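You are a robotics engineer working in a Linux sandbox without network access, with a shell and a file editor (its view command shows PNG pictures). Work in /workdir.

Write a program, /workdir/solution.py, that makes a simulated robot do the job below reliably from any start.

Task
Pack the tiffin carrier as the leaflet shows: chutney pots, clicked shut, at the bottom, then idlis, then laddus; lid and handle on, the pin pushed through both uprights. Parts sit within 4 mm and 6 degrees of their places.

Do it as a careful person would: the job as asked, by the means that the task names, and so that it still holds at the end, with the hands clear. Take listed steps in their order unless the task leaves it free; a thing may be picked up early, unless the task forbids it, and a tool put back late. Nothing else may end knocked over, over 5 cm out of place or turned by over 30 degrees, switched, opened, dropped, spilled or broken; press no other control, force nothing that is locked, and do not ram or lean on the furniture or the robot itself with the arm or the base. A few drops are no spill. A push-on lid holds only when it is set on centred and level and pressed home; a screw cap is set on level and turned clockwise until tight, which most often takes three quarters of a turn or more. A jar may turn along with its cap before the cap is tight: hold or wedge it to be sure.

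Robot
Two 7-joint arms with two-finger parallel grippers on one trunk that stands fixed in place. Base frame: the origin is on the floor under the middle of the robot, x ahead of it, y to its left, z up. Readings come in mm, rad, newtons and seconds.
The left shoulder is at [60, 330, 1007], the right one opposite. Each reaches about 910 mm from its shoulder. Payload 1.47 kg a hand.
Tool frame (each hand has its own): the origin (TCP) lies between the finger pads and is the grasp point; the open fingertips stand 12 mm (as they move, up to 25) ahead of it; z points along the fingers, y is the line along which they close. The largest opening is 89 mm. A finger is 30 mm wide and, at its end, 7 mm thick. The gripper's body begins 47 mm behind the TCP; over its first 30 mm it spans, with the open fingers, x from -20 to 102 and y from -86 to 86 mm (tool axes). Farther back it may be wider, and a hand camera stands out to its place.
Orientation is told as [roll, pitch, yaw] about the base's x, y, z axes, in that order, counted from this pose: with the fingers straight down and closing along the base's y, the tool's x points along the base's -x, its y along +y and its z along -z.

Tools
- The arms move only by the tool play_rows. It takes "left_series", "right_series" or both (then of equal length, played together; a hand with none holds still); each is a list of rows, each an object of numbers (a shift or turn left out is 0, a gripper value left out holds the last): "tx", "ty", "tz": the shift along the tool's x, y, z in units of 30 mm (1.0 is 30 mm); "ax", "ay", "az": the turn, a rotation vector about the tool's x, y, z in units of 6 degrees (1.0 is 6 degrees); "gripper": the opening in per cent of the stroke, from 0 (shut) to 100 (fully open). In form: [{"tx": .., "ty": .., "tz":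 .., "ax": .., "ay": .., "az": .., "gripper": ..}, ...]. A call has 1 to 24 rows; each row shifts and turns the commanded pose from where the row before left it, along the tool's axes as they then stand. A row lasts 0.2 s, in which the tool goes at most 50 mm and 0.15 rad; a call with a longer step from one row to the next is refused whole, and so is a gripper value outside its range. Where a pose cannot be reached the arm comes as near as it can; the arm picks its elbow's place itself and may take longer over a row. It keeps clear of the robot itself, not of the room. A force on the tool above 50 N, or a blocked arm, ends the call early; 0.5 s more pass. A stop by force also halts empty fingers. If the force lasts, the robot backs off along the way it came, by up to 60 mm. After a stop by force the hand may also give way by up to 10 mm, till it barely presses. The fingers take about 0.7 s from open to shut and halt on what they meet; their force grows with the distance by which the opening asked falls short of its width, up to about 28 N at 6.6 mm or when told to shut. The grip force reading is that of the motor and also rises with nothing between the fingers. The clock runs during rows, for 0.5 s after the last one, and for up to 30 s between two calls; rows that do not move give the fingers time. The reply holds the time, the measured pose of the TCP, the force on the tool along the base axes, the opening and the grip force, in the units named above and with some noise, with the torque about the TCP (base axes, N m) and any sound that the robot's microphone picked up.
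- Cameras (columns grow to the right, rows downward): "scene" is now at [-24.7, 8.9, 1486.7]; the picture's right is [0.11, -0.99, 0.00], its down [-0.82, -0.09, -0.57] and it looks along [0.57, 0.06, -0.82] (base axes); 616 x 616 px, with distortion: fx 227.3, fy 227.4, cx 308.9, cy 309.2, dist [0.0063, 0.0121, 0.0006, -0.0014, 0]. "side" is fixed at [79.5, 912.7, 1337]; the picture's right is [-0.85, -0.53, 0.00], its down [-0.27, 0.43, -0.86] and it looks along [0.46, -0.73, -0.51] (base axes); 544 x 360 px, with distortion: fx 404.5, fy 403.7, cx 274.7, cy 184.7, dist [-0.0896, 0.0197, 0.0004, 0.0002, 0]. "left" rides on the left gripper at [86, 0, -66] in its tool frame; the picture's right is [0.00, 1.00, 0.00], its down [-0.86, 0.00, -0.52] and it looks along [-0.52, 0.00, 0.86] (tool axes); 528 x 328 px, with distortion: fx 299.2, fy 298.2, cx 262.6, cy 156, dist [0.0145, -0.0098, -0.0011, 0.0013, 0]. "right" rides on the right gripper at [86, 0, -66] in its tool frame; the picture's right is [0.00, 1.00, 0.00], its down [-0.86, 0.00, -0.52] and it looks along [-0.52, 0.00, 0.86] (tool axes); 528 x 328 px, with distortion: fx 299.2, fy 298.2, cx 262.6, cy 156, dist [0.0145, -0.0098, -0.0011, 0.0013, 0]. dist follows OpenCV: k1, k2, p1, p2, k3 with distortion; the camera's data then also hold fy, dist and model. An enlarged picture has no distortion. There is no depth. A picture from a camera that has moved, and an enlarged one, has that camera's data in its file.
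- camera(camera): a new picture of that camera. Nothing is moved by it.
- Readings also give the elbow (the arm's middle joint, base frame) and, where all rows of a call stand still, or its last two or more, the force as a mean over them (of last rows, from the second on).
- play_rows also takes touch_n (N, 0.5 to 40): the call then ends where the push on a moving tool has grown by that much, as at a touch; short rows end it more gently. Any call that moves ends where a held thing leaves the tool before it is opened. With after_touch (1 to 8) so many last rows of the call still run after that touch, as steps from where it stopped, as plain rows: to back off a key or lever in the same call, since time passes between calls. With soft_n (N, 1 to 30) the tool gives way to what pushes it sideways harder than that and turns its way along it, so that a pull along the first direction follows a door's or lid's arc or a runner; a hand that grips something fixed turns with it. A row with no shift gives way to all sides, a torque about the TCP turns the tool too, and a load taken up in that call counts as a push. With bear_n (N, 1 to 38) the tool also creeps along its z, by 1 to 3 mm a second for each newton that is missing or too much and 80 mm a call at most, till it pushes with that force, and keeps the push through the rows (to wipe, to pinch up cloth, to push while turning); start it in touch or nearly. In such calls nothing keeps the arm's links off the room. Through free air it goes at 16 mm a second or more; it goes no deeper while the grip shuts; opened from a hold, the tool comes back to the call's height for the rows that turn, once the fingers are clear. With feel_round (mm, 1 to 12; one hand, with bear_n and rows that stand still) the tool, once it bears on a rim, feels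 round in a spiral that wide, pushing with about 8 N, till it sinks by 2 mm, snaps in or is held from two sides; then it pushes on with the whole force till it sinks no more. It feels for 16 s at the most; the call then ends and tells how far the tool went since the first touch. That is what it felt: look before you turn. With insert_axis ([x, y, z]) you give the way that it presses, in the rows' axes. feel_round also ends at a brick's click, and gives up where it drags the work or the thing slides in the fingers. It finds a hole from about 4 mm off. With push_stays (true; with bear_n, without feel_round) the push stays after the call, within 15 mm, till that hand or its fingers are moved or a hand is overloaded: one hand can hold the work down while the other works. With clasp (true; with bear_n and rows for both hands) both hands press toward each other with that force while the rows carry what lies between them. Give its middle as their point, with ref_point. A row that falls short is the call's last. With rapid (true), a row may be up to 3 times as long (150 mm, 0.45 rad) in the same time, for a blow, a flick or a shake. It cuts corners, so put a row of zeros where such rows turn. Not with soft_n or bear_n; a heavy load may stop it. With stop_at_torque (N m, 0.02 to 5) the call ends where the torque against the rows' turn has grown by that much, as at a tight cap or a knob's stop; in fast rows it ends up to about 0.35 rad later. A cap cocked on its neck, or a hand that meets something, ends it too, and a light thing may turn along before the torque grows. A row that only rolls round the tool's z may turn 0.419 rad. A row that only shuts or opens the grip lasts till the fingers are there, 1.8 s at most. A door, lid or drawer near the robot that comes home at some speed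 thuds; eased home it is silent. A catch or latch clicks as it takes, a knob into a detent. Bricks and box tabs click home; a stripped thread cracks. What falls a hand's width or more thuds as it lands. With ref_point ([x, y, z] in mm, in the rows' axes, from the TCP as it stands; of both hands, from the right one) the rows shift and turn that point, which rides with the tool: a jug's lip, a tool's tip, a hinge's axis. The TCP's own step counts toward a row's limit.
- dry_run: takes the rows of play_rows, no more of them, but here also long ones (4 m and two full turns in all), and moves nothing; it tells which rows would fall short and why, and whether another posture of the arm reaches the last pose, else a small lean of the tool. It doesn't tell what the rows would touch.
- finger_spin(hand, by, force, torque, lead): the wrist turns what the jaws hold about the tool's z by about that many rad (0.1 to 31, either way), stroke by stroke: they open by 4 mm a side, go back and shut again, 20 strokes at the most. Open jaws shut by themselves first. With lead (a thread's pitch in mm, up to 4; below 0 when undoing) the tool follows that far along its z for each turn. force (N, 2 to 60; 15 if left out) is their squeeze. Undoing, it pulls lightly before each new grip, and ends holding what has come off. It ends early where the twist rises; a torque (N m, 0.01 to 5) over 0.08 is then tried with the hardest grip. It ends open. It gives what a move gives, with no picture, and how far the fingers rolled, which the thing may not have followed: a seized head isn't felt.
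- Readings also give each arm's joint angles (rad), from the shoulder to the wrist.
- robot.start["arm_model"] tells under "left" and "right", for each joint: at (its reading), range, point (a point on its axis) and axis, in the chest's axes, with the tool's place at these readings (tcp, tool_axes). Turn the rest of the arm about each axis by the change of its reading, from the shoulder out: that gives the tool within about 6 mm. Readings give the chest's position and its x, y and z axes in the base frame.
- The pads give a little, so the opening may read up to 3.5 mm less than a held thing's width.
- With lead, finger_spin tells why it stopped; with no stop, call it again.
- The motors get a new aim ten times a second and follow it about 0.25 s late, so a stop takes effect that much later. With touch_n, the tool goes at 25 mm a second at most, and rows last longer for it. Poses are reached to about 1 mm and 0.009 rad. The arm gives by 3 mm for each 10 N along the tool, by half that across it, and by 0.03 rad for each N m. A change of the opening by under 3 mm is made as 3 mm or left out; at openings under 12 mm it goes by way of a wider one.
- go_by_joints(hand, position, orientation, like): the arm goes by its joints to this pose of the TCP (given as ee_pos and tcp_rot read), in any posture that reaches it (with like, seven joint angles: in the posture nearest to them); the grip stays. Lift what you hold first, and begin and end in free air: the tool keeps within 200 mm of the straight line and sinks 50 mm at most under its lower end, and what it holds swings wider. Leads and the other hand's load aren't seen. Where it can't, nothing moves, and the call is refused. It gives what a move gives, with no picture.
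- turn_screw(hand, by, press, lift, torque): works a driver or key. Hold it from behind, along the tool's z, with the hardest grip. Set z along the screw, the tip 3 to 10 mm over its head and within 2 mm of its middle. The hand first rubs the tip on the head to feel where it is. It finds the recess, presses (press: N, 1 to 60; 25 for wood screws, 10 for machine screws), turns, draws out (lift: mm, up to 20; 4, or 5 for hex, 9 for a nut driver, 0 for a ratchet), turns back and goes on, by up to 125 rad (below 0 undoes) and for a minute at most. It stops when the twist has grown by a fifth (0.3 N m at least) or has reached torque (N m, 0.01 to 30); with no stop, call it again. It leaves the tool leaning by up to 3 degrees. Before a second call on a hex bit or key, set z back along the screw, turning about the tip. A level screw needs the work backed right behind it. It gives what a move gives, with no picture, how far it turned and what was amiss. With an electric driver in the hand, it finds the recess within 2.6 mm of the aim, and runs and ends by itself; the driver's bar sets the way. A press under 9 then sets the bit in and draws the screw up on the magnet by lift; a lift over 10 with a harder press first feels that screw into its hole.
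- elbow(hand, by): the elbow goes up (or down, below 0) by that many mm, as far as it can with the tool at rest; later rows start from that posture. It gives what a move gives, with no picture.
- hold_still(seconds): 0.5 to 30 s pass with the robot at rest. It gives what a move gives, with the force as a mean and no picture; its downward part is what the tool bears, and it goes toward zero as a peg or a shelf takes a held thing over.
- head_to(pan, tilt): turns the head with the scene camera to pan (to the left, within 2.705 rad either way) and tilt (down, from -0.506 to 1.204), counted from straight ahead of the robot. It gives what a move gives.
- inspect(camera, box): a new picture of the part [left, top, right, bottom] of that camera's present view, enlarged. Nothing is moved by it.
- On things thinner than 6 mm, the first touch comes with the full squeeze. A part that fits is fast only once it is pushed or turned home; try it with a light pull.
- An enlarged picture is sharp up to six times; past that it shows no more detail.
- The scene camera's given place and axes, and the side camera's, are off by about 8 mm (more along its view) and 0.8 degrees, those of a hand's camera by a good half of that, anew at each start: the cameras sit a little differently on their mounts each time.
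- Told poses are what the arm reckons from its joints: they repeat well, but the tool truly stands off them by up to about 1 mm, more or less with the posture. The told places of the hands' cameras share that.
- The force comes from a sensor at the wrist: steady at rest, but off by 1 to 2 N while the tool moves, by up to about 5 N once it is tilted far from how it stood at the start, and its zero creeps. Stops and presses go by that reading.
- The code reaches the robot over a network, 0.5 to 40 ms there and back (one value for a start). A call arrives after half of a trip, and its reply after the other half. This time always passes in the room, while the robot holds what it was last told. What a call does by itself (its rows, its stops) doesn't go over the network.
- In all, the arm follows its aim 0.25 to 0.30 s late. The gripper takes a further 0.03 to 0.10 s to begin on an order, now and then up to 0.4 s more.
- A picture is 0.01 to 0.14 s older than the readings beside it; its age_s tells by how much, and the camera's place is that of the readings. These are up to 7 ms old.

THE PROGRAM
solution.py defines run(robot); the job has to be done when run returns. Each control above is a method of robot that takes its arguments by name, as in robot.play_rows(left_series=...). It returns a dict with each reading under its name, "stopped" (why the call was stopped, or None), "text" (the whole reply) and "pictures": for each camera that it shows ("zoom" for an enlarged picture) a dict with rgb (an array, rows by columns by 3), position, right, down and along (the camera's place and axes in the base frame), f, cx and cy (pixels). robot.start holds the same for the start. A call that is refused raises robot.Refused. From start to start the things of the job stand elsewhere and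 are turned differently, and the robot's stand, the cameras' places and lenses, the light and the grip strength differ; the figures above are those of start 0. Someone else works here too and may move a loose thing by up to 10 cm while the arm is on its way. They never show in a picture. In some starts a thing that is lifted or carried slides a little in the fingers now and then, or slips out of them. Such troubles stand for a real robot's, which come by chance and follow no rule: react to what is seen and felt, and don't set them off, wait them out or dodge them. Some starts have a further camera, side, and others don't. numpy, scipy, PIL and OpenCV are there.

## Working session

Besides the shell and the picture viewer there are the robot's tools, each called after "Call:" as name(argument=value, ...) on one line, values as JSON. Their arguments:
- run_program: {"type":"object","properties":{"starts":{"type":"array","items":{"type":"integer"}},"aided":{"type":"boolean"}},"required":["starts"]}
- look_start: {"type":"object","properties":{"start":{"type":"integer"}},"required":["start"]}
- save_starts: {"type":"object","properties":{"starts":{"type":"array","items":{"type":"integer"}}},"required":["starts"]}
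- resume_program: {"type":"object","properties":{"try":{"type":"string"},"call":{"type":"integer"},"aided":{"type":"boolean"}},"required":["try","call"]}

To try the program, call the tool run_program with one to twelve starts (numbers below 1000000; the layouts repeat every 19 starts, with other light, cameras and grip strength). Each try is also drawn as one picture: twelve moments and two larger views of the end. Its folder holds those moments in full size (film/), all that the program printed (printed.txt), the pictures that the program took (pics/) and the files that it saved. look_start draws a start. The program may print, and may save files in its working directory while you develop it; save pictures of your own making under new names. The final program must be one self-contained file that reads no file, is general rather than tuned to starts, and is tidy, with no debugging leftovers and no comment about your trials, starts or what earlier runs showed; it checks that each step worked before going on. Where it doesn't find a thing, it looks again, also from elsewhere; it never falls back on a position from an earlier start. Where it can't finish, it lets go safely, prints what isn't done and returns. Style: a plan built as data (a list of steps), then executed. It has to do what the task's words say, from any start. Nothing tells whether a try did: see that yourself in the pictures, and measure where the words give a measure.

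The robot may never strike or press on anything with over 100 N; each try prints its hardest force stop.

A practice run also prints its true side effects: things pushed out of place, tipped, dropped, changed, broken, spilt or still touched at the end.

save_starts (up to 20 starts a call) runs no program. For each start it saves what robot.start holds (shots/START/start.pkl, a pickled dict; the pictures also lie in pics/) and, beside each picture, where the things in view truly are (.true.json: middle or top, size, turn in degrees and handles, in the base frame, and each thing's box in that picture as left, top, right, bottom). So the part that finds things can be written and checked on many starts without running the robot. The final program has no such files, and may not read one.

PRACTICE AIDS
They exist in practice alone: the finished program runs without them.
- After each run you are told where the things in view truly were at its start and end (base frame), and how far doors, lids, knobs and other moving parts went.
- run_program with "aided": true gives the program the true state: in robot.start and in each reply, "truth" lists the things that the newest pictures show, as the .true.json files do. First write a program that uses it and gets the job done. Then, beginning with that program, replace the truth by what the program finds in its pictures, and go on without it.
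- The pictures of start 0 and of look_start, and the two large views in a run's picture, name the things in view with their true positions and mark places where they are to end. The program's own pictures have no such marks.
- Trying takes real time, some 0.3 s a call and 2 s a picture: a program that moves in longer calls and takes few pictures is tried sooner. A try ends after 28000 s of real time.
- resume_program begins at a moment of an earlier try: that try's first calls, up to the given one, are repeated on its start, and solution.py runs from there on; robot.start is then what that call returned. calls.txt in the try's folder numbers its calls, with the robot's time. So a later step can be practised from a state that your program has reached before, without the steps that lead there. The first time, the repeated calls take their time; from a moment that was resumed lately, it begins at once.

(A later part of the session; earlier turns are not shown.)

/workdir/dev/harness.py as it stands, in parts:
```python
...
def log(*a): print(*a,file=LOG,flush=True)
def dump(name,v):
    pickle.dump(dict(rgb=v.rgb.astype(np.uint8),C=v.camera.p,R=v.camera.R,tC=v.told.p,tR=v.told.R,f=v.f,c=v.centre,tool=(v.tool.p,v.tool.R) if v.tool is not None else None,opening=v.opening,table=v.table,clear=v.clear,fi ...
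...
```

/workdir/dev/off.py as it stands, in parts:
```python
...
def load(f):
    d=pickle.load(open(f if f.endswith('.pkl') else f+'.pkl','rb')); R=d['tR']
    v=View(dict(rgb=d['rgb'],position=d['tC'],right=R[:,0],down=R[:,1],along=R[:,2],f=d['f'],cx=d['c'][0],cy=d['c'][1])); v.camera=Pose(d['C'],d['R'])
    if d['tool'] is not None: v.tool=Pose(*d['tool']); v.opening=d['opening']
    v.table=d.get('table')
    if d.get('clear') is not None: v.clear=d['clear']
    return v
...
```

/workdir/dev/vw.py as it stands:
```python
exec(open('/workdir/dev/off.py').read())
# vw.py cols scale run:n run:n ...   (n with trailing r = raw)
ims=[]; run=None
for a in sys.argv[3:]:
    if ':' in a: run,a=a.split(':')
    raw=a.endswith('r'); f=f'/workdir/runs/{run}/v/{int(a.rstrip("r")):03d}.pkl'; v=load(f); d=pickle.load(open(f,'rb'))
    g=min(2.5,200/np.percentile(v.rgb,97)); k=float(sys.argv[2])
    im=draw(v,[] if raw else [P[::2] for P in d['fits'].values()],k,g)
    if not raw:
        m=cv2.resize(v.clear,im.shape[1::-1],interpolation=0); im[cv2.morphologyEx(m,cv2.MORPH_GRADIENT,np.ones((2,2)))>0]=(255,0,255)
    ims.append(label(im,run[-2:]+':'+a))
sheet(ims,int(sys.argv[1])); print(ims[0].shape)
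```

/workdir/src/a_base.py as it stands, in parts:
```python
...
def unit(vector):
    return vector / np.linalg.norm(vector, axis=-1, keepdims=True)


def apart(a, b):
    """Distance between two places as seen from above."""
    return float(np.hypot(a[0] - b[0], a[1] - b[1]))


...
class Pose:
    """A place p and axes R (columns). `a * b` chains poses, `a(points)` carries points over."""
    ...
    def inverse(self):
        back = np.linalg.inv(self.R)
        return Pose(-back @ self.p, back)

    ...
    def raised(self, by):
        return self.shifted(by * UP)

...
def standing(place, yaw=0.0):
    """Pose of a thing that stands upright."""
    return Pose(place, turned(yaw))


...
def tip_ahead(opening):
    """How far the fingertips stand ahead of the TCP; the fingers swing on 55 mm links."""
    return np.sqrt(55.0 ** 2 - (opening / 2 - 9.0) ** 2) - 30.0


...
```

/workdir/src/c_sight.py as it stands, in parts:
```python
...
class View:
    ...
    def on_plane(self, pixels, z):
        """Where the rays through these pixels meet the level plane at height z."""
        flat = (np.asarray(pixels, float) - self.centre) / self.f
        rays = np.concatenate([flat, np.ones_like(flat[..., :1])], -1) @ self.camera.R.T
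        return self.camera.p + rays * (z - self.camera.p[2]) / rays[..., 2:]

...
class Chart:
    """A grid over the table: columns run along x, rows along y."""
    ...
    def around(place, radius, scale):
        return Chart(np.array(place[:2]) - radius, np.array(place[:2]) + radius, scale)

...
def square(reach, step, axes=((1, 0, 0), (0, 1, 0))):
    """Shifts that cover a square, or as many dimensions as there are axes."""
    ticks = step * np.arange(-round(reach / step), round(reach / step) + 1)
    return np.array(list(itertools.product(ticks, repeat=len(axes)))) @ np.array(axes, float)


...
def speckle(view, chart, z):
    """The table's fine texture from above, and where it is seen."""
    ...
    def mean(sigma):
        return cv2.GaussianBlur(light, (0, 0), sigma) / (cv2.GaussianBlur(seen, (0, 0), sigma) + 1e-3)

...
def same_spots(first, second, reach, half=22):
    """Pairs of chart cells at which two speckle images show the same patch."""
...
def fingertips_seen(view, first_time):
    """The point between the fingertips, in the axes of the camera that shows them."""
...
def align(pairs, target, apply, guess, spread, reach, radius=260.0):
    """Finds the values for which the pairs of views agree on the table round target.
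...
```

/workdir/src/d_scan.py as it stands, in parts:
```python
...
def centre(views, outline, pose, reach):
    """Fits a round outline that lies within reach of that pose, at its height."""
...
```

```bash
cd /workdir; cat dev/off.py; cat /tmp/t1.py; ls runs | tail -40; du -sh runs; df -h /workdir | tail -1; grep -n "PIC" runs/038_start41/log.txt | grep -v aim | head -24; cat dev/plan_test.py
```

```text
import sys,pickle,glob,json; sys.path.insert(0,'/workdir')
exec(''.join(open(f).read() for f in sorted(glob.glob('/workdir/src/*.py')))+open('/workdir/dev/dbg.py').read())
def load(f):
    d=pickle.load(open(f if f.endswith('.pkl') else f+'.pkl','rb')); R=d['tR']
    v=View(dict(rgb=d['rgb'],position=d['tC'],right=R[:,0],down=R[:,1],along=R[:,2],f=d['f'],cx=d['c'][0],cy=d['c'][1])); v.camera=Pose(d['C'],d['R'])
    if d['tool'] is not None: v.tool=Pose(*d['tool']); v.opening=d['opening']
    v.table=d.get('table')
    if d.get('clear') is not None: v.clear=d['clear']
    return v
def startview(i,c):
    p=pickle.load(open(f'/workdir/shots/{i}/start.pkl','rb'))['pictures'][c]
    K=np.array([[p['f'],0,p['cx']],[0,p['fy'],p['cy']],[0,0,1]]); K2=K.copy(); K2[1,1]=p['f']
    return View(dict(p,rgb=cv2.undistort(p['rgb'],K,p['dist'],None,K2)))
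def draw(v,lines,k=2,gain=1.0,col=(0,255,255)):
    im=cv2.resize(np.clip(v.rgb[:,:,::-1]*gain,0,255).astype(np.uint8),None,fx=k,fy=k,interpolation=cv2.INTER_CUBIC)
    for P in lines:
        for q in (v.pixels(np.atleast_2d(P))+.5)*k-.5:
            if abs(q).max()<1e4: cv2.circle(im,tuple(int(a) for a in (q*16).round()),10,col,-1,cv2.LINE_AA,4)
    return im
def sheet(ims,cols,out='/tmp/a.png'):
    H=max(i.shape[0] for i in ims);W=max(i.shape[1] for i in ims); M=np.zeros((-(-len(ims)//cols)*H,cols*W,3),np.uint8)
    for k,i in enumerate(ims): M[k//cols*H:k//cols*H+i.shape[0],k%cols*W:k%cols*W+i.shape[1]]=i if i.ndim==3 else i[...,None]
    cv2.imwrite(out,M)
def label(im,t):
    im=np.ascontiguousarray(im); cv2.putText(im,str(t),(3,14),0,0.5,(0,255,255),1); return im
def gradn(v,P,Tn,sig=0.8):
    if not hasattr(v,'_g'):
        L=cv2.GaussianBlur(np.log(v.rgb+10),(0,0),sig); v._g=(cv2.Sobel(L,-1,1,0)/8,cv2.Sobel(L,-1,0,1)/8)
    a=v.pixels(P); t=v.pixels(P+Tn)-a; t/=np.linalg.norm(t,axis=-1,keepdims=True); a=a.astype(np.float32)
    gx,gy=(cv2.remap(g,a[...,0],a[...,1],cv2.INTER_LINEAR) for g in v._g)
    return np.sqrt(((gx*t[...,1:]-gy*t[...,:1])**2).mean(-1))
def rzmap(vs,c,rs,zs):
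    th=np.radians(np.arange(0,360,3)); out=np.zeros((len(zs),len(rs)))
    for i,z in enumerate(zs):
        P=np.stack([c[0]+np.outer(rs,np.cos(th)),c[1]+np.outer(rs,np.sin(th)),np.full((len(rs),len(th)),z)],-1); T=np.stack([-np.sin(th),np.cos(th),0*th],-1)*.1
        out[i]=sum(np.tanh(gradn(v,P,T)/.05).mean(1) for v in vs)/len(vs)
    return out
def plane(v,O,ax,ay,w,h,k,gain=1.5,step=5):
    O,ax,ay=map(np.array,(O,ax,ay)); U,V=np.meshgrid(np.arange(w[0],w[1],1/k),np.arange(h[0],h[1],1/k))
    uv=v.pixels(O+U[...,None]*ax+V[...,None]*ay).astype(np.float32)
    im=np.clip(cv2.remap(v.rgb,uv[...,0],uv[...,1],cv2.INTER_CUBIC)[:,:,::-1]*gain,0,255).astype(np.uint8).copy()
    for a in range(int(np.ceil(w[0]/step))*step,int(w[1]),step):
        x=int((a-w[0])*k); cv2.putText(im,str(a),(x-8,im.shape[0]-3),0,.35,(0,255,255))
        for b in range(int(np.ceil(h[0]/step))*step,int(h[1]),step): cv2.circle(im,(x,int((b-h[0])*k)),1,(0,255,255),-1)
    for b in range(int(np.ceil(h[0]/step))*step,int(h[1]),step): cv2.putText(im,str(b),(0,int((b-h[0])*k)+4),0,.35,(0,255,255))
    return im

def show(v,items,k=1,gain=1.0):
    return draw(v,[p(o(p.inverse()(v.camera.p))[::2,:3]) for o,p in items],k,gain)
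SETS=sorted(glob.glob('/workdir/runs/013_*'))+['/workdir/runs/012_start22']
import os
NAMES={'frame':'frame','tin':'tin','pot':'pot','idli':'idli','laddu':'laddu','lid':'lid','handle':'handle','pin':'pin'}
def truths(things):
    out=[]
    for t in things:
        k=[n for n in NAMES if n in t['name'].split()]
        if not k: continue
        k=k[0]; c=np.array([*t['centre'][:2],t['foot_top_z'][0]],float); y=t['yaw']
        if k=='pin': y=y-90; c[2]=t['centre'][2]
        out.append((k,standing(c,y)))
    return out
def calview(d,name,side,cal):
    v=load(f'{d}/{name}'); p,R,z,col=cal[d,side]; v.camera=v.told*Pose(p,R); v.table=col; return v
def hide_fingers(v):
    v.hide([v.tool(block(*b,100)) for b in finger_boxes(v.opening)])
exec(open('/workdir/dev/off.py').read())
import re
np.set_printoptions(precision=2,suppress=True,linewidth=200)
def zfit(run,n):
    f=f'/workdir/runs/{run}/v/{n:03d}.pkl'; v=load(f); d=pickle.load(open(f,'rb'))
    T=d['truth']; T=T['things'] if isinstance(T,dict) else T
    F=[t for t in T if 'frame' in t['name']]
    if not F: return
    F=F[0]; tins=[t for t in T if t['name']=='tiffin tin' and apart(t['centre'],F['centre'])<5]
    if not tins: return
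    t=max(tins,key=lambda t:t['centre'][2]); P=standing([*t['centre'][:2],t['foot_top_z'][0]],t['yaw']); best=None
    for dz in (-3,0,3,6):
        ray=unit(v.camera.p-P([0,0,48])); p=search(v,rim_outline,[P.shifted(ray*dz)],square(3,.5),.5); r=fit([v],rim_outline,p,(20,20,20,0,0,0),1.0)
        if best is None or r[1]>best[1]: best=r
    Fp=standing([*F['centre'][:2],740],F['yaw']); o=functools.partial(upright_outline,above=P.p[2]-740+48); u=fit([v],o,Fp,(5,5,9,0,0,3))
    print(run,n,v.rgb.shape[:2],'f %.0f'%v.f,'dist %.0f'%np.linalg.norm(v.camera.p-P([0,0,48])),'rim',best[0].p-P.p,'%.2f %.2f'%best[1:],'upr',u[0].p-Fp.p,'%.2f %.2f'%u[1:])
for n in (68,79,82,89,95,234): zfit('038_start41',n)
for n in (67,87,107,127,254,327,353,407,429): zfit('038_start40',n)
for s in (41,40,3,0):
    p=pickle.load(open(f'/workdir/shots/{s}/start.pkl','rb'))['pictures']['left']; print(s,{k:v for k,v in p.items() if k not in('rgb','position','right','down','along')})
013_start35
013_start36
014_start0
015_start0
016_start0
017_start0
018_start0
019_start0
020_start0
021_start0
022_start0
023_start0
024_start19
024_start21
027_start19
027_start21
027_start49
028_start21
029_start19
029_start30
030_start19
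030_start30
031_start19
031_start30
032_start30
033_start19
033_start30
034_start19
035_start38
035_start39
035_start40
035_start41
035_start42
035_start43
035_start44
035_start45
036_start40
037_start40
038_start40
038_start41
4.2G	runs
/dev/vda        252G  5.9G   76G   8% /
5:4 PIC scene
6:5 PIC scene
7:6 PIC scene
8:7 PIC scene
10:9 PIC left
12:10 PIC left
17:14 PIC left
20:16 PIC left
23:18 PIC left
26:20 PIC left
29:22 PIC left
35:25 PIC right
37:26 PIC right
40:28 PIC right
43:30 PIC right
46:32 PIC right
49:34 PIC right
52:36 PIC right
59:39 PIC left
64:41 PIC left
77:49 PIC left
84:51 PIC left
90:54 PIC left
100:60 PIC left
exec(open('/workdir/dev/off.py').read())
import re
W=pickle.load(open('/workdir/dev/worlds.pkl','rb')); W={k%19:v for k,v in W.items()}
for f in sorted(glob.glob('/workdir/runs/*/state01.pkl')): W.setdefault(int(re.search(r'start(\d+)',f)[1])%19,pickle.load(open(f,'rb')))
class R: start=pickle.load(open('/workdir/shots/0/start.pkl','rb'))
want=[int(a) for a in sys.argv[1:] if a.isdigit()]
for n in sorted(W):
    if want and n not in want: continue
    d=W[n]; job=Job(R()); w=job.world=World(d['top']); w.things=[Thing(a,Pose(p,Rm),b) for a,p,Rm,b in d['things']]
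    out=[]; t0=time.time(); slow=0
    def pick(move): job.load=Load(move.arm,move.thing,move.grasp.inverse()); out.append('FETCH'+move.arm.side[0])
    def setdown(goal): job.load.thing.pose=goal; job.load=None
    job.stand_carrier=lambda s:None; job._pick=pick; job._set_down=setdown
    for step in PLAN[1:-1]:
        t1=time.time()
        try:
            if step.action is Job.stand_carrier:
                goal=carrier_spot(w,job.arms); dist=apart(goal.p,w.frame.pose.p); turn=wrap(goal.yaw-w.frame.pose.yaw,180)
                if dist>1 or abs(turn)>8:
                    plan=plan_carry(w,job.arms,goal)
                    if plan is None: out.append(f'NOCARRY({dist:.0f},{turn:.0f})')
                    else: w.move_carrier(w.frame,plan[2][-1]); out.append(f'[{plan[0].side[0]} {dist:.0f}mm {turn:.0f} -> {goal.p[0]:.0f},{goal.p[1]:.0f}]')
                job._face_frame()
            else:
                m=job._choose(step,job.arms[1:] if step.kind=="pin" else job.arms); m.thing.pose=w.seat(step)*m.spin; m.thing.packed=True
                out.append(f'{step.kind[:3]}:{m.arm.side[0]}{m.grasp.tilt:.0f}/{m.cost:.0f}')
                if step.kind in SMALL:
                    g=GRIPS[step.kind]; tool=m.thing.pose*m.grasp; gap=lambda ts,o:min([clearance(tool,hand_boxes(o),c) for c in solids_of(ts)]+[20])
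                    others=[t for t in w.packed(*SMALL) if t is not m.thing]
                    out[-1]+='(w%.1f n%.1f u%.0f)'%(gap([w.tier],g.width),gap(others,g.width),gap([w.frame],g.width))
                if step.kind=='pin':
                    drawn=Pose([-(PIN_TIP-step.spot.p[0]+UPRIGHT+12),0,0]); tool=w.seat(step)*drawn*m.grasp
                    hand=np.vstack([tool(block(*c,8.)) for c in hand_boxes(16)]); wa=job.arms[m.arm is job.arms[0]]
                    L=[p for _,p in vantages(w,[wa],w.frame.pose([30,0,HOLE_HEIGHT]),300.,range(180,281,20),(0,15,30)) if clearance(p,hand_boxes(STROKE),hand)>15]; out.append(f'slack{m.arm.slack(tool):.0f} watch{len(L)} over{len(vantages(w,job.arms,w.frame.pose.p+120*UP,260.))}')
        except Trouble as e: out.append('!!'+str(e))
        slow=max(slow,time.time()-t1)
    print(n,f'{time.time()-t0:.0f}s/{slow:.0f}',' '.join(out),flush=True)
```

```bash
cd /workdir; python3 - <<'P'
import json,glob
for s in range(19):
    f=glob.glob(f'shots/{s}/pics/*scene*.true.json')
    d=json.load(open(f[0])); T=d['things'] if isinstance(d,dict) else d
    print(s, sorted(set(round(t['foot_top_z'][0],1) for t in T)))
P
```

```text
0 [740.0, 744.0, 748.0]
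1 [740.0, 744.0, 748.0]
2 [740.0, 744.0, 748.0]
3 [740.0, 744.0, 748.0]
4 [740.0, 744.0, 748.0]
5 [740.0, 744.0, 748.0]
6 [740.0, 744.0, 748.0]
7 [740.0, 744.0, 748.0]
8 [740.0, 744.0, 748.0]
9 [740.0, 744.0, 748.0]
10 [740.0, 744.0, 748.0]
11 [740.0, 744.0, 748.0]
12 [740.0, 744.0, 748.0]
13 [740.0, 744.0, 748.0]
14 [740.0, 744.0, 748.0]
15 [740.0, 744.0, 748.0]
16 [740.0, 744.0, 748.0]
17 [740.0, 744.0, 748.0]
18 [740.0, 744.0, 748.0]
```

```bash
cd /workdir; cat > /tmp/cal1.py <<'P'
exec(open('/workdir/dev/off.py').read())
import re
np.set_printoptions(precision=2,suppress=True,linewidth=200)
def calib(views,fingers,target,hs):
    def apply(values):
        turn = Rotation.from_rotvec(values[:3] / 300.0).as_matrix()
        for view in [*views, fingers]:
            view.camera = view.told * Pose(truly - turn @ seen, turn)
        return target[2] + values[3]*hs
    for v in [*views,fingers]: v.camera=v.told
    truly, found = fingers.told.inverse()(fingers.tool([0, 0, tip_ahead(fingers.opening)])), np.zeros(4)
    for reach in (20, 4):
        seen = fingertips_seen(fingers, first_time=reach > 4)
        found = align(list(itertools.combinations(views, 2)), target, apply, found, 10.0, reach)
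        height = apply(found)
    return fingers.told.inverse() * fingers.camera, height
CAL={}
for run in sys.argv[1:]:
    L=open(f'/workdir/runs/{run}/log.txt').read()
    for side in ('left','right'):
        ns=[int(n) for n in re.findall(rf'(\d+) PIC {side}',L)]
        vs=[load(f'/workdir/runs/{run}/v/{n:03d}.pkl') for n in ns[:7]]; fingers=vs.pop(1)
        t=vs[0].on_plane(np.array(vs[0].rgb.shape[1::-1])/2,740.)
        res=[calib(vs,fingers,t,hs) for hs in (1,0)]; CAL[run,side]=[((m.p,m.R),h) for m,h in res]
        E=[[],[]]
        for n in ns[7:]:
            f=f'/workdir/runs/{run}/v/{n:03d}.pkl'; d=pickle.load(open(f,'rb')); v=load(f); T=d['truth']
            if not T: continue
            T=T['things'] if isinstance(T,dict) else T
            for (name,_),pts in d['fits'].items():
                if name not in('rim_outline','pot_outline','lid_outline','disc_outline'): continue
                key={'rim_outline':'tin','pot_outline':'pot','lid_outline':'lid','disc_outline':'frame'}[name]
                C=[t for t in T if key in t['name'].split() and apart(t['centre'],pts.mean(0))<8 and abs(t['foot_top_z'][1]-pts[:,2].max())<(8 if key!='frame' else 999)]
                if not C: continue
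                P=standing([*C[0]['centre'][:2],C[0]['foot_top_z'][0]])
                for k,(m,h) in enumerate(res):
                    v.camera=v.told*m; p,su,sh=centre([v],globals()[name],P.raised(h-740),3.0)
                    E[k].append((p.p-P.p)[:2])
        print(run,side,'h %.1f'%res[0][1],'n',len(E[0]),*['rms %.2f max %.2f'%(np.sqrt(np.mean(np.sum(np.square(e),1))),np.linalg.norm(e,axis=1).max()) for e in E if e],flush=True)
pickle.dump(CAL,open('/tmp/cal.pkl','wb'))
P
time python3 /tmp/cal1.py 038_start4{0,1} 035_start{38,39,42,43,44,45}
```

```text
038_start40 left h 740.1 n 104 rms 0.70 max 1.54 rms 0.69 max 1.52
038_start40 right h 739.6 n 13 rms 1.08 max 1.45 rms 1.03 max 1.37
038_start41 left h 736.4 n 33 rms 1.60 max 3.03 rms 1.46 max 2.44
038_start41 right h 739.6 n 0
035_start38 left h 740.0 n 54 rms 0.71 max 1.80 rms 0.69 max 1.80
035_start38 right h 739.7 n 31 rms 0.74 max 2.21 rms 0.64 max 1.15
035_start39 left h 740.0 n 49 rms 1.13 max 2.39 rms 1.13 max 2.39
035_start39 right h 739.5 n 21 rms 1.49 max 2.62 rms 1.45 max 2.49
035_start42 left h 740.4 n 24 rms 0.72 max 1.71 rms 0.70 max 1.31
035_start42 right h 740.6 n 47 rms 1.06 max 3.40 rms 0.99 max 3.40
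035_start43 left h 740.6 n 62 rms 1.47 max 6.10 rms 1.33 max 3.47
035_start43 right h 740.0 n 3 rms 0.71 max 1.20 rms 0.70 max 1.18
035_start44 left h 740.0 n 44 rms 1.07 max 3.06 rms 1.07 max 3.05
035_start44 right h 740.0 n 27 rms 0.86 max 1.54 rms 0.86 max 1.54
035_start45 left h 739.2 n 15 rms 1.13 max 3.37 rms 1.34 max 3.52
035_start45 right h 739.9 n 0
real	0m57.723s
user	1m0.162s
sys	0m1.274s
```

```bash
cd /workdir; python3 - <<'P'
s=open('/tmp/cal1.py').read()
s=s.replace("Pose(truly - turn @ seen, turn)","Pose(truly - turn @ (seen+values[3]*(hs==2)*unit(seen)), turn)").replace("values[3]*hs","values[3]*(hs==1)").replace("for hs in (1,0)","for hs in (1,0,2)").replace("E=[[],[]]","E=[[],[],[]]")
s=s.replace("'n',len(E[0]),","res[1][0].p,res[2][0].p,Rotation.from_matrix(res[0][0].R).as_rotvec(degrees=True),Rotation.from_matrix(res[1][0].R).as_rotvec(degrees=True),'\\n     n',len(E[0]),").replace("'rms %.2f max %.2f'%(np.sqrt(np.mean(np.sum(np.square(e),1))),np.linalg.norm(e,axis=1).max())","'| rms %.2f max %.2f mean %s'%(np.sqrt(np.mean(np.sum(np.square(e),1))),np.linalg.norm(e,axis=1).max(),np.mean(e,0))")
open('/tmp/cal2.py','w').write(s)
P
time python3 /tmp/cal2.py 038_start4{0,1} 035_start{38,39,42,43,44,45}
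```

```text
038_start40 left h 740.1 [ 0.2  -1.28 -4.83] [ 0.22 -2.09 -7.08] [0.08 0.27 0.26] [0.09 0.27 0.26] 
     n 104 | rms 0.70 max 1.54 mean [-0.28  0.1 ] | rms 0.69 max 1.52 mean [-0.27  0.1 ] | rms 0.98 max 2.10 mean [0.12 0.1 ]
038_start40 right h 739.6 [-2.96  1.52  2.07] [-3.04  0.76 -0.15] [ 0.4  -0.   -0.08] [ 0.37 -0.   -0.08] 
     n 13 | rms 1.08 max 1.45 mean [ 0.06 -0.69] | rms 1.03 max 1.37 mean [ 0.06 -0.65] | rms 0.76 max 1.25 mean [-0.04 -0.3 ]
038_start41 left h 736.4 [-3.36  0.69  1.75] [-3.69 -1.77 -5.34] [ 0.66 -0.08  0.32] [ 0.38 -0.13  0.62] 
     n 33 | rms 1.60 max 3.03 mean [ 0.58 -0.07] | rms 1.46 max 2.44 mean [ 1.22 -0.08] | rms 3.33 max 5.40 mean [ 2.44 -0.87]
038_start41 right h 739.6 [2.55 0.99 6.52] [2.56 0.81 6.01] [-0.18  0.06 -0.22] [-0.2   0.06 -0.2 ] 
     n 0
035_start38 left h 740.0 [1.53 1.44 2.95] [1.56 0.61 0.55] [-0.06 -0.15  0.35] [-0.06 -0.15  0.35] 
     n 54 | rms 0.71 max 1.80 mean [ 0.05 -0.13] | rms 0.69 max 1.80 mean [ 0.07 -0.14] | rms 1.44 max 2.63 mean [ 0.4  -0.43]
035_start38 right h 739.7 [-0.5   2.35 -8.  ] [ -0.51   1.37 -11.1 ] [ 0.2   0.37 -0.15] [ 0.18  0.37 -0.16] 
     n 31 | rms 0.74 max 2.21 mean [ 0.03 -0.14] | rms 0.64 max 1.15 mean [ 0.1  -0.06] | rms 1.50 max 2.14 mean [0.18 0.42]
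035_start39 left h 740.0 [-0.51  2.33 -5.49] [-0.34  1.25 -8.57] [-0.28  0.27 -0.99] [-0.28  0.27 -0.99] 
     n 49 | rms 1.13 max 2.39 mean [-0.47 -0.44] | rms 1.13 max 2.39 mean [-0.47 -0.45] | rms 1.38 max 2.64 mean [ 0.43 -0.55]
035_start39 right h 739.5 [ 0.91  3.3  -5.12] [ 0.88  2.76 -6.93] [-0.17  0.15 -0.2 ] [-0.21  0.16 -0.22] 
     n 21 | rms 1.49 max 2.62 mean [-0.06 -1.26] | rms 1.45 max 2.49 mean [-0.04 -1.22] | rms 1.27 max 2.07 mean [ 0.17 -0.9 ]
035_start42 left h 740.4 [-3.88  0.11 -3.02] [-3.92 -0.75 -5.58] [ 0.3  -0.03  0.14] [ 0.33 -0.03  0.13] 
     n 24 | rms 0.72 max 1.71 mean [ 0.38 -0.01] | rms 0.70 max 1.31 mean [ 0.34 -0.07] | rms 1.63 max 3.00 mean [ 1.1 -0.2]
035_start42 right h 740.6 [-2.35  2.28  0.05] [-2.37  2.16 -0.37] [-0.17 -0.19  0.28] [-0.12 -0.19  0.28] 
     n 47 | rms 1.06 max 3.40 mean [ 0.51 -0.24] | rms 0.99 max 3.40 mean [ 0.44 -0.22] | rms 0.92 max 1.75 mean [ 0.49 -0.24]
035_start43 left h 740.6 [2.31 4.2  1.89] [2.31 3.96 1.13] [-0.13 -0.37 -0.48] [-0.09 -0.37 -0.51] 
     n 62 | rms 1.47 max 6.10 mean [-0.07 -0.  ] | rms 1.33 max 3.47 mean [-0.13  0.12] | rms 1.27 max 3.06 mean [ 0.07 -0.08]
035_start43 right h 740.0 [-0.69  1.14 -1.71] [-0.67  0.54 -3.53] [-0.38 -0.12  0.11] [-0.38 -0.12  0.1 ] 
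     n 3 | rms 0.71 max 1.20 mean [-0.4   0.18] | rms 0.70 max 1.18 mean [-0.38  0.16] | rms 0.89 max 1.10 mean [ 0.03 -0.35]
035_start44 left h 740.0 [ 0.31 -1.51 -0.82] [ 0.37 -2.34 -3.02] [ 0.09 -0.21  0.18] [ 0.09 -0.21  0.18] 
     n 44 | rms 1.07 max 3.06 mean [ 0.38 -0.44] | rms 1.07 max 3.05 mean [ 0.38 -0.44] | rms 1.68 max 3.43 mean [ 0.77 -0.73]
035_start44 right h 740.0 [-5.1   1.15  1.81] [-5.26  0.35 -0.46] [-0.67  0.28 -0.29] [-0.67  0.28 -0.29] 
     n 27 | rms 0.86 max 1.54 mean [ 0.49 -0.42] | rms 0.86 max 1.54 mean [ 0.49 -0.41] | rms 1.52 max 2.38 mean [ 1.12 -0.37]
035_start45 left h 739.2 [ 0.43  2.35 -0.74] [0.42 2.71 0.4 ] [-0.26  0.13  0.04] [-0.31  0.12  0.1 ] 
     n 15 | rms 1.13 max 3.37 mean [0.31 0.05] | rms 1.34 max 3.52 mean [0.41 0.21] | rms 1.68 max 3.69 mean [0.38 0.49]
035_start45 right h 739.9 [ 2.75  2.38 -5.51] [ 2.89  1.29 -9.  ] [-0.1   0.26 -0.18] [-0.11  0.26 -0.18] 
     n 0
real	1m26.261s
user	1m31.557s
sys	0m1.377s
```

```bash
cd /workdir; sed -n 8,33p runs/038_start41/log.txt | cut -c1-200; python3 dev/vw.py 4 0.9 038_start41:9 10 14 16 18 20 22 2>&1 | tail -1
```

```text
7 PIC scene
8 play l 10  t 12.7 [ 374.2  390.4 1000. ] [-59.9   0.   -0.3] F [-0.3  0.1 -0.4] w 60.0 0.0 E10,170,1254 
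9 PIC left
9 PIC aim [-0.6 -0.1  0.2]
10 PIC left
10 PIC aim [-0.6 -0.1  0.2]
11 play l 1  t 13.5 [ 374.5  390.3 1025.2] [-60.    0.   -0.2] F [-0.1 -0.1  0. ] w 60.0 0.0 E8,172,1254 
12 go_b l 0 {'hand': 'left', 'position': [374.5, 390.3, 1025.2], 'orientation': [-0.003, 0.0, -1.048], 'like': [-0.2629999999999995, -0.531232026625313, 0.059083393377461345, 2.3721829223708815, 0.030
13 play l 5  t 16.7 [ 423.1  305.5 1012.2] [-60.   19.8   0.3] F [-0.7  0.  -0.1] w 60.0 0.0 E47,304,1303 
14 PIC left
14 PIC aim [-0.4 -0.4  0.1]
15 play l 19  t 21.1 [ 545.4  294.8 1008.5] [180.    0.1  -0.1] F [-0.2 -0.3  0.1] w 60.0 0.1 E121,327,1298 
16 PIC left
16 PIC aim [ 0.1 -0.   0.1]
17 play l 5  t 22.7 [ 442.3  295.4 1012. ] [179.9  20.1  -0.2] F [-0.3  0.  -0.3] w 60.0 0.0 E-58,318,1279 
18 PIC left
18 PIC aim [-0.3  0.3 -0. ]
19 play l 18  t 26.9 [ 423.7  283.9 1012.1] [60.  20.3 -0.2] F [-0.6 -0.2  0.3] w 60.0 0.1 E43,373,1300 
20 PIC left
20 PIC aim [0.1 0.1 0.1]
21 play l 5  t 28.4 [ 374.7  199.8 1000.5] [59.9  0.   0.1] F [ 0.4 -0.2  0.2] w 60.0 0.1 E-5,384,1292 
22 PIC left
22 PIC aim [-0.1  0.2  0.5]
    fit outline [ 377.1  393.3 1001.7] yaw 120.0 tilt 0.2 d [-0.2 -0.6 -0.9] sup 0.94 share 1.00 
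    fit outline [ 374.2  390.1 1000.1] yaw 120.0 tilt 0.2 d [ 0.  -0.2  0. ] sup 0.98 share 1.00 
23 play l 11  t 32.2 [ 380.2  340.1 1200.4] [119.9  -0.1   0.3] F [-0.2 -0.3 -0.2] w 60.0 0.1 E-10,361,1295 
(295, 475, 3)
```

View /tmp/a.png

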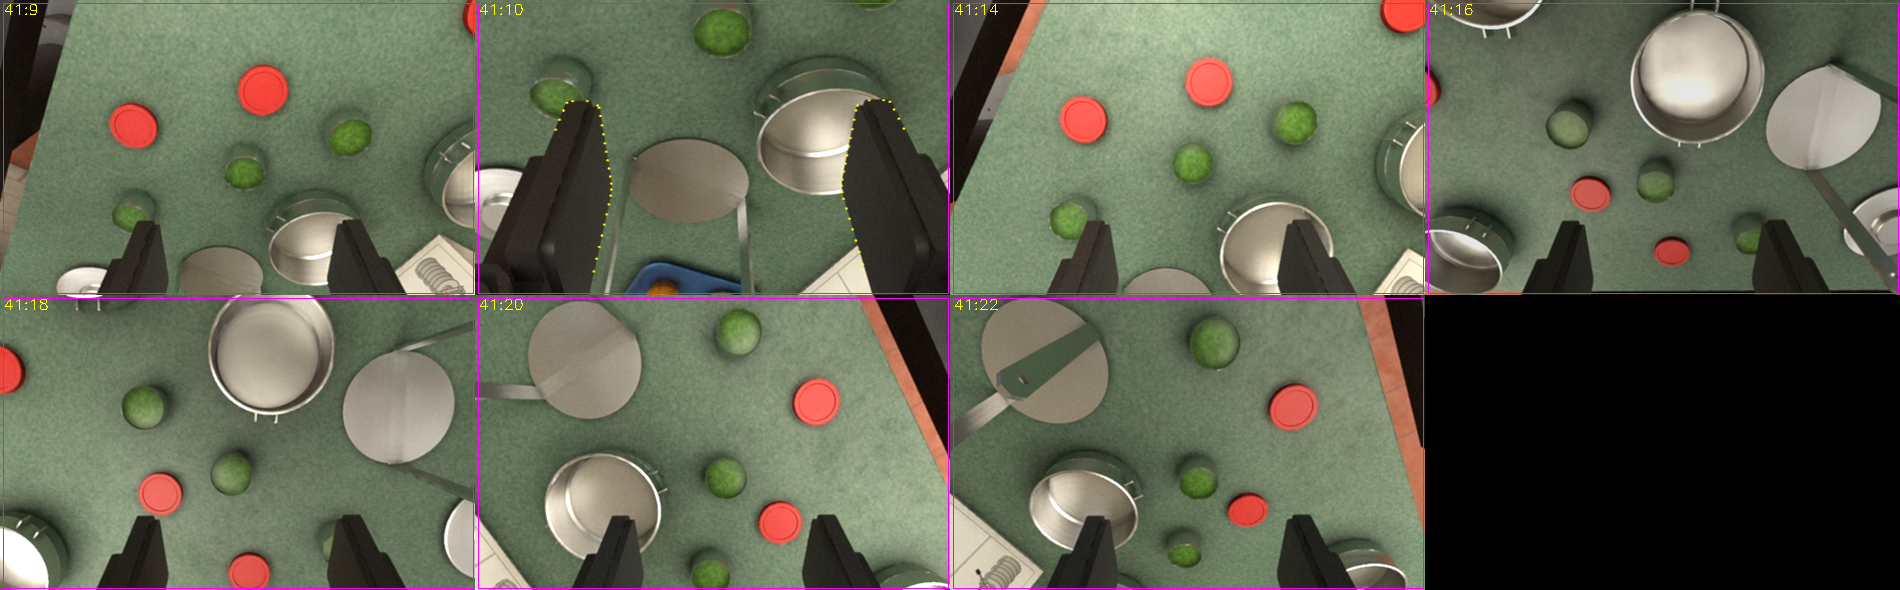

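```bash
cd /workdir; cat > /tmp/cal3.py <<'P'
exec(open('/workdir/dev/off.py').read())
import re
np.set_printoptions(precision=2,suppress=True,linewidth=200)
for run,side in (('038_start41','left'),('035_start43','left'),('035_start39','right'),('035_start45','left'),('038_start40','left')):
    L=open(f'/workdir/runs/{run}/log.txt').read()
    ns=[int(n) for n in re.findall(rf'(\d+) PIC {side}',L)]
    vs=[load(f'/workdir/runs/{run}/v/{n:03d}.pkl') for n in ns[:7]]; fingers=vs.pop(1)
    t=vs[0].on_plane(np.array(vs[0].rgb.shape[1::-1])/2,740.)
    chart=Chart.around(t,260,1.15); tx=[speckle(v,chart,740.) for v in vs]
    print(run,side,[round(float(x[1].mean()),2) for x in tx])
    for i,j in itertools.combinations(range(6),2):
        s=same_spots(tx[i],tx[j],6); d=(s[:,1]-s[:,0])*1.15
        print('  ',i,j,len(s),np.median(d,0) if len(s) else '',end=';')
    print()
P
python3 /tmp/cal3.py
```

```text
038_start41 left [0.43, 0.41, 0.45, 0.39, 0.37, 0.43]
   0 1 41 [ 0.61 -1.27];   0 2 22 [ 2.98 -1.82];   0 3 20 [ 1.17 -1.68];   0 4 19 [ 0.11 -2.46];   0 5 20 [ 0.6  -3.92];   1 2 23 [ 2.17 -0.23];   1 3 23 [ 0.39 -0.45];   1 4 21 [-0.48 -1.13];   1 5 21 [-0.06 -2.6 ];   2 3 30 [-1.48 -0.08];   2 4 13 [-3.04 -0.89];   2 5 17 [-2.52 -2.12];   3 4 15 [-0.99 -0.56];   3 5 16 [-0.84 -2.05];   4 5 27 [ 0.39 -1.63];
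035_start43 left [0.37, 0.33, 0.36, 0.34, 0.3, 0.33]
   0 1 29 [-0.04 -0.3 ];   0 2 23 [-0.27 -0.22];   0 3 20 [-0.81 -0.58];   0 4 20 [ 0.08 -0.43];   0 5 18 [-0.27 -0.41];   1 2 25 [-0.28  0.09];   1 3 20 [-0.89 -0.26];   1 4 20 [ 0.08 -0.07];   1 5 17 [-0.34 -0.07];   2 3 24 [-0.59 -0.33];   2 4 18 [ 0.32 -0.15];   2 5 17 [-0.08 -0.15];   3 4 14 [0.92 0.08];   3 5 13 [0.39 0.13];   4 5 21 [-0.39  0.05];
035_start39 right [0.32, 0.27, 0.37, 0.38, 0.31, 0.34]
   0 1 24 [ 0.2  -0.03];   0 2 25 [ 0.57 -0.06];   0 3 28 [ 0.26 -0.23];   0 4 23 [ 0.35 -0.19];   0 5 25 [-0.09 -0.32];   1 2 23 [0.29 0.01];   1 3 25 [ 0.06 -0.17];   1 4 19 [ 0.13 -0.19];   1 5 22 [-0.31 -0.34];   2 3 40 [-0.25 -0.1 ];   2 4 25 [-0.15 -0.1 ];   2 5 26 [-0.62 -0.24];   3 4 28 [0.11 0.  ];   3 5 28 [-0.34 -0.1 ];   4 5 29 [-0.4   0.01];
035_start45 left [0.41, 0.35, 0.42, 0.41, 0.37, 0.41]
   0 1 33 [-0.46  0.28];   0 2 32 [0.15 0.16];   0 3 30 [0.96 0.19];   0 4 30 [-0.27  0.39];   0 5 31 [-0.48  0.66];   1 2 29 [ 0.7  -0.12];   1 3 26 [ 1.37 -0.03];   1 4 24 [0.09 0.13];   1 5 26 [-0.07  0.35];   2 3 40 [0.79 0.07];   2 4 32 [-0.58  0.22];   2 5 33 [-0.76  0.45];   3 4 28 [-1.35  0.23];   3 5 29 [-1.45  0.36];   4 5 38 [-0.14  0.13];
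038_start40 left [0.4, 0.35, 0.43, 0.41, 0.35, 0.41]
   0 1 24 [ 0.3  -0.02];   0 2 25 [0.08 0.07];   0 3 24 [-0.22  0.3 ];   0 4 20 [0.19 0.01];   0 5 23 [0.14 0.29];   1 2 22 [-0.2   0.01];   1 3 19 [-0.63  0.11];   1 4 16 [-0.18 -0.04];   1 5 18 [-0.19  0.22];   2 3 36 [-0.37  0.13];   2 4 24 [ 0.09 -0.04];   2 5 25 [0.06 0.18];   3 4 21 [ 0.43 -0.17];   3 5 24 [0.4  0.06];   4 5 28 [-0.04  0.13];
```

```bash
cd /workdir; ls runs/038_start41 | head -20; ls runs/038_start41/pics | head -5; for r in 038_start41 038_start40 035_start43 035_start39 035_start45 035_start38 035_start42 035_start44; do python3 - $r <<'P'
import json,glob,sys
A=[json.load(open(f)).get('age_s') for f in sorted(glob.glob(f'/workdir/runs/{sys.argv[1]}/pics/*.json')) if 'true' not in f]
print(sys.argv[1],A[:26])
P
done; sed -n 1,25p runs/038_start41/calls.txt | cut -c1-150
```

```text
calls.txt
film
film.png
kin.pkl
log.txt
pics
printed.txt
solution.py
state01.pkl
state02.pkl
state03.pkl
state04.pkl
state05.pkl
v
000_left.json
000_left.png
000_right.json
000_right.png
000_scene.json
038_start41 [0.104, 0.098, 0.107, 0.124, 0.097, 0.104, 0.09, 0.12, 0.098, 0.108, 0.114, 0.099, 0.115, 0.101, 0.116, 0.119, 0.095, 0.101, 0.12, 0.102, 0.121, 0.103, 0.092, 0.11, 0.091, 0.12]
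038_start40 [0.036, 0.039, 0.041, 0.091, 0.03, 0.037, 0.054, 0.05, 0.031, 0.028, 0.031, 0.051, 0.031, 0.034, 0.037, 0.029, 0.025, 0.028, 0.041, 0.038, 0.051, 0.054, 0.023, 0.039, 0.025, 0.034]
035_start43 [0.045, 0.03, 0.032, 0.083, 0.046, 0.016, 0.032, 0.016, 0.044, 0.027, 0.026, 0.035, 0.045, 0.03, 0.04, 0.029, 0.036, 0.046, 0.031, 0.024, 0.023, 0.032, 0.044, 0.031, 0.021, 0.02]
035_start39 [0.027, 0.047, 0.029, 0.062, 0.049, 0.032, 0.029, 0.022, 0.029, 0.026, 0.03, 0.019, 0.023, 0.046, 0.027, 0.025, 0.022, 0.026, 0.025, 0.029, 0.041, 0.022, 0.028, 0.022, 0.029, 0.039]
035_start45 [0.033, 0.026, 0.035, 0.05, 0.044, 0.038, 0.021, 0.048, 0.034, 0.031, 0.047, 0.041, 0.024, 0.019, 0.046, 0.023, 0.03, 0.04, 0.037, 0.021, 0.025, 0.033, 0.031, 0.048, 0.048, 0.042]
035_start38 [0.023, 0.016, 0.026, 0.068, 0.043, 0.036, 0.03, 0.047, 0.043, 0.049, 0.029, 0.044, 0.047, 0.019, 0.032, 0.031, 0.038, 0.025, 0.03, 0.034, 0.048, 0.018, 0.038, 0.039, 0.047, 0.021]
035_start42 [0.047, 0.032, 0.031, 0.019, 0.02, 0.04, 0.047, 0.034, 0.046, 0.033, 0.034, 0.033, 0.034, 0.042, 0.044, 0.018, 0.038, 0.04, 0.038, 0.039, 0.038, 0.039, 0.033, 0.052, 0.029, 0.052]
035_start44 [0.041, 0.022, 0.038, 0.101, 0.04, 0.046, 0.04, 0.047, 0.029, 0.026, 0.023, 0.042, 0.039, 0.024, 0.031, 0.05, 0.047, 0.044, 0.053, 0.027, 0.035, 0.042, 0.037, 0.034, 0.022, 0.026]
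1 4.4 s play_rows
2 8.8 s play_rows
3 9.9 s head_to
4 9.9 s inspect
5 9.9 s inspect
6 10.0 s inspect
7 10.0 s inspect
8 12.7 s play_rows
9 12.7 s inspect
10 12.7 s inspect
11 13.5 s play_rows
12 15.1 s go_by_joints
13 16.7 s play_rows
14 16.7 s inspect
15 21.1 s play_rows
16 21.1 s inspect
17 22.7 s play_rows
18 22.7 s inspect
19 26.9 s play_rows
20 26.9 s inspect
21 28.4 s play_rows
22 28.4 s inspect
23 32.2 s play_rows
24 34.9 s play_rows
25 34.9 s inspect
```

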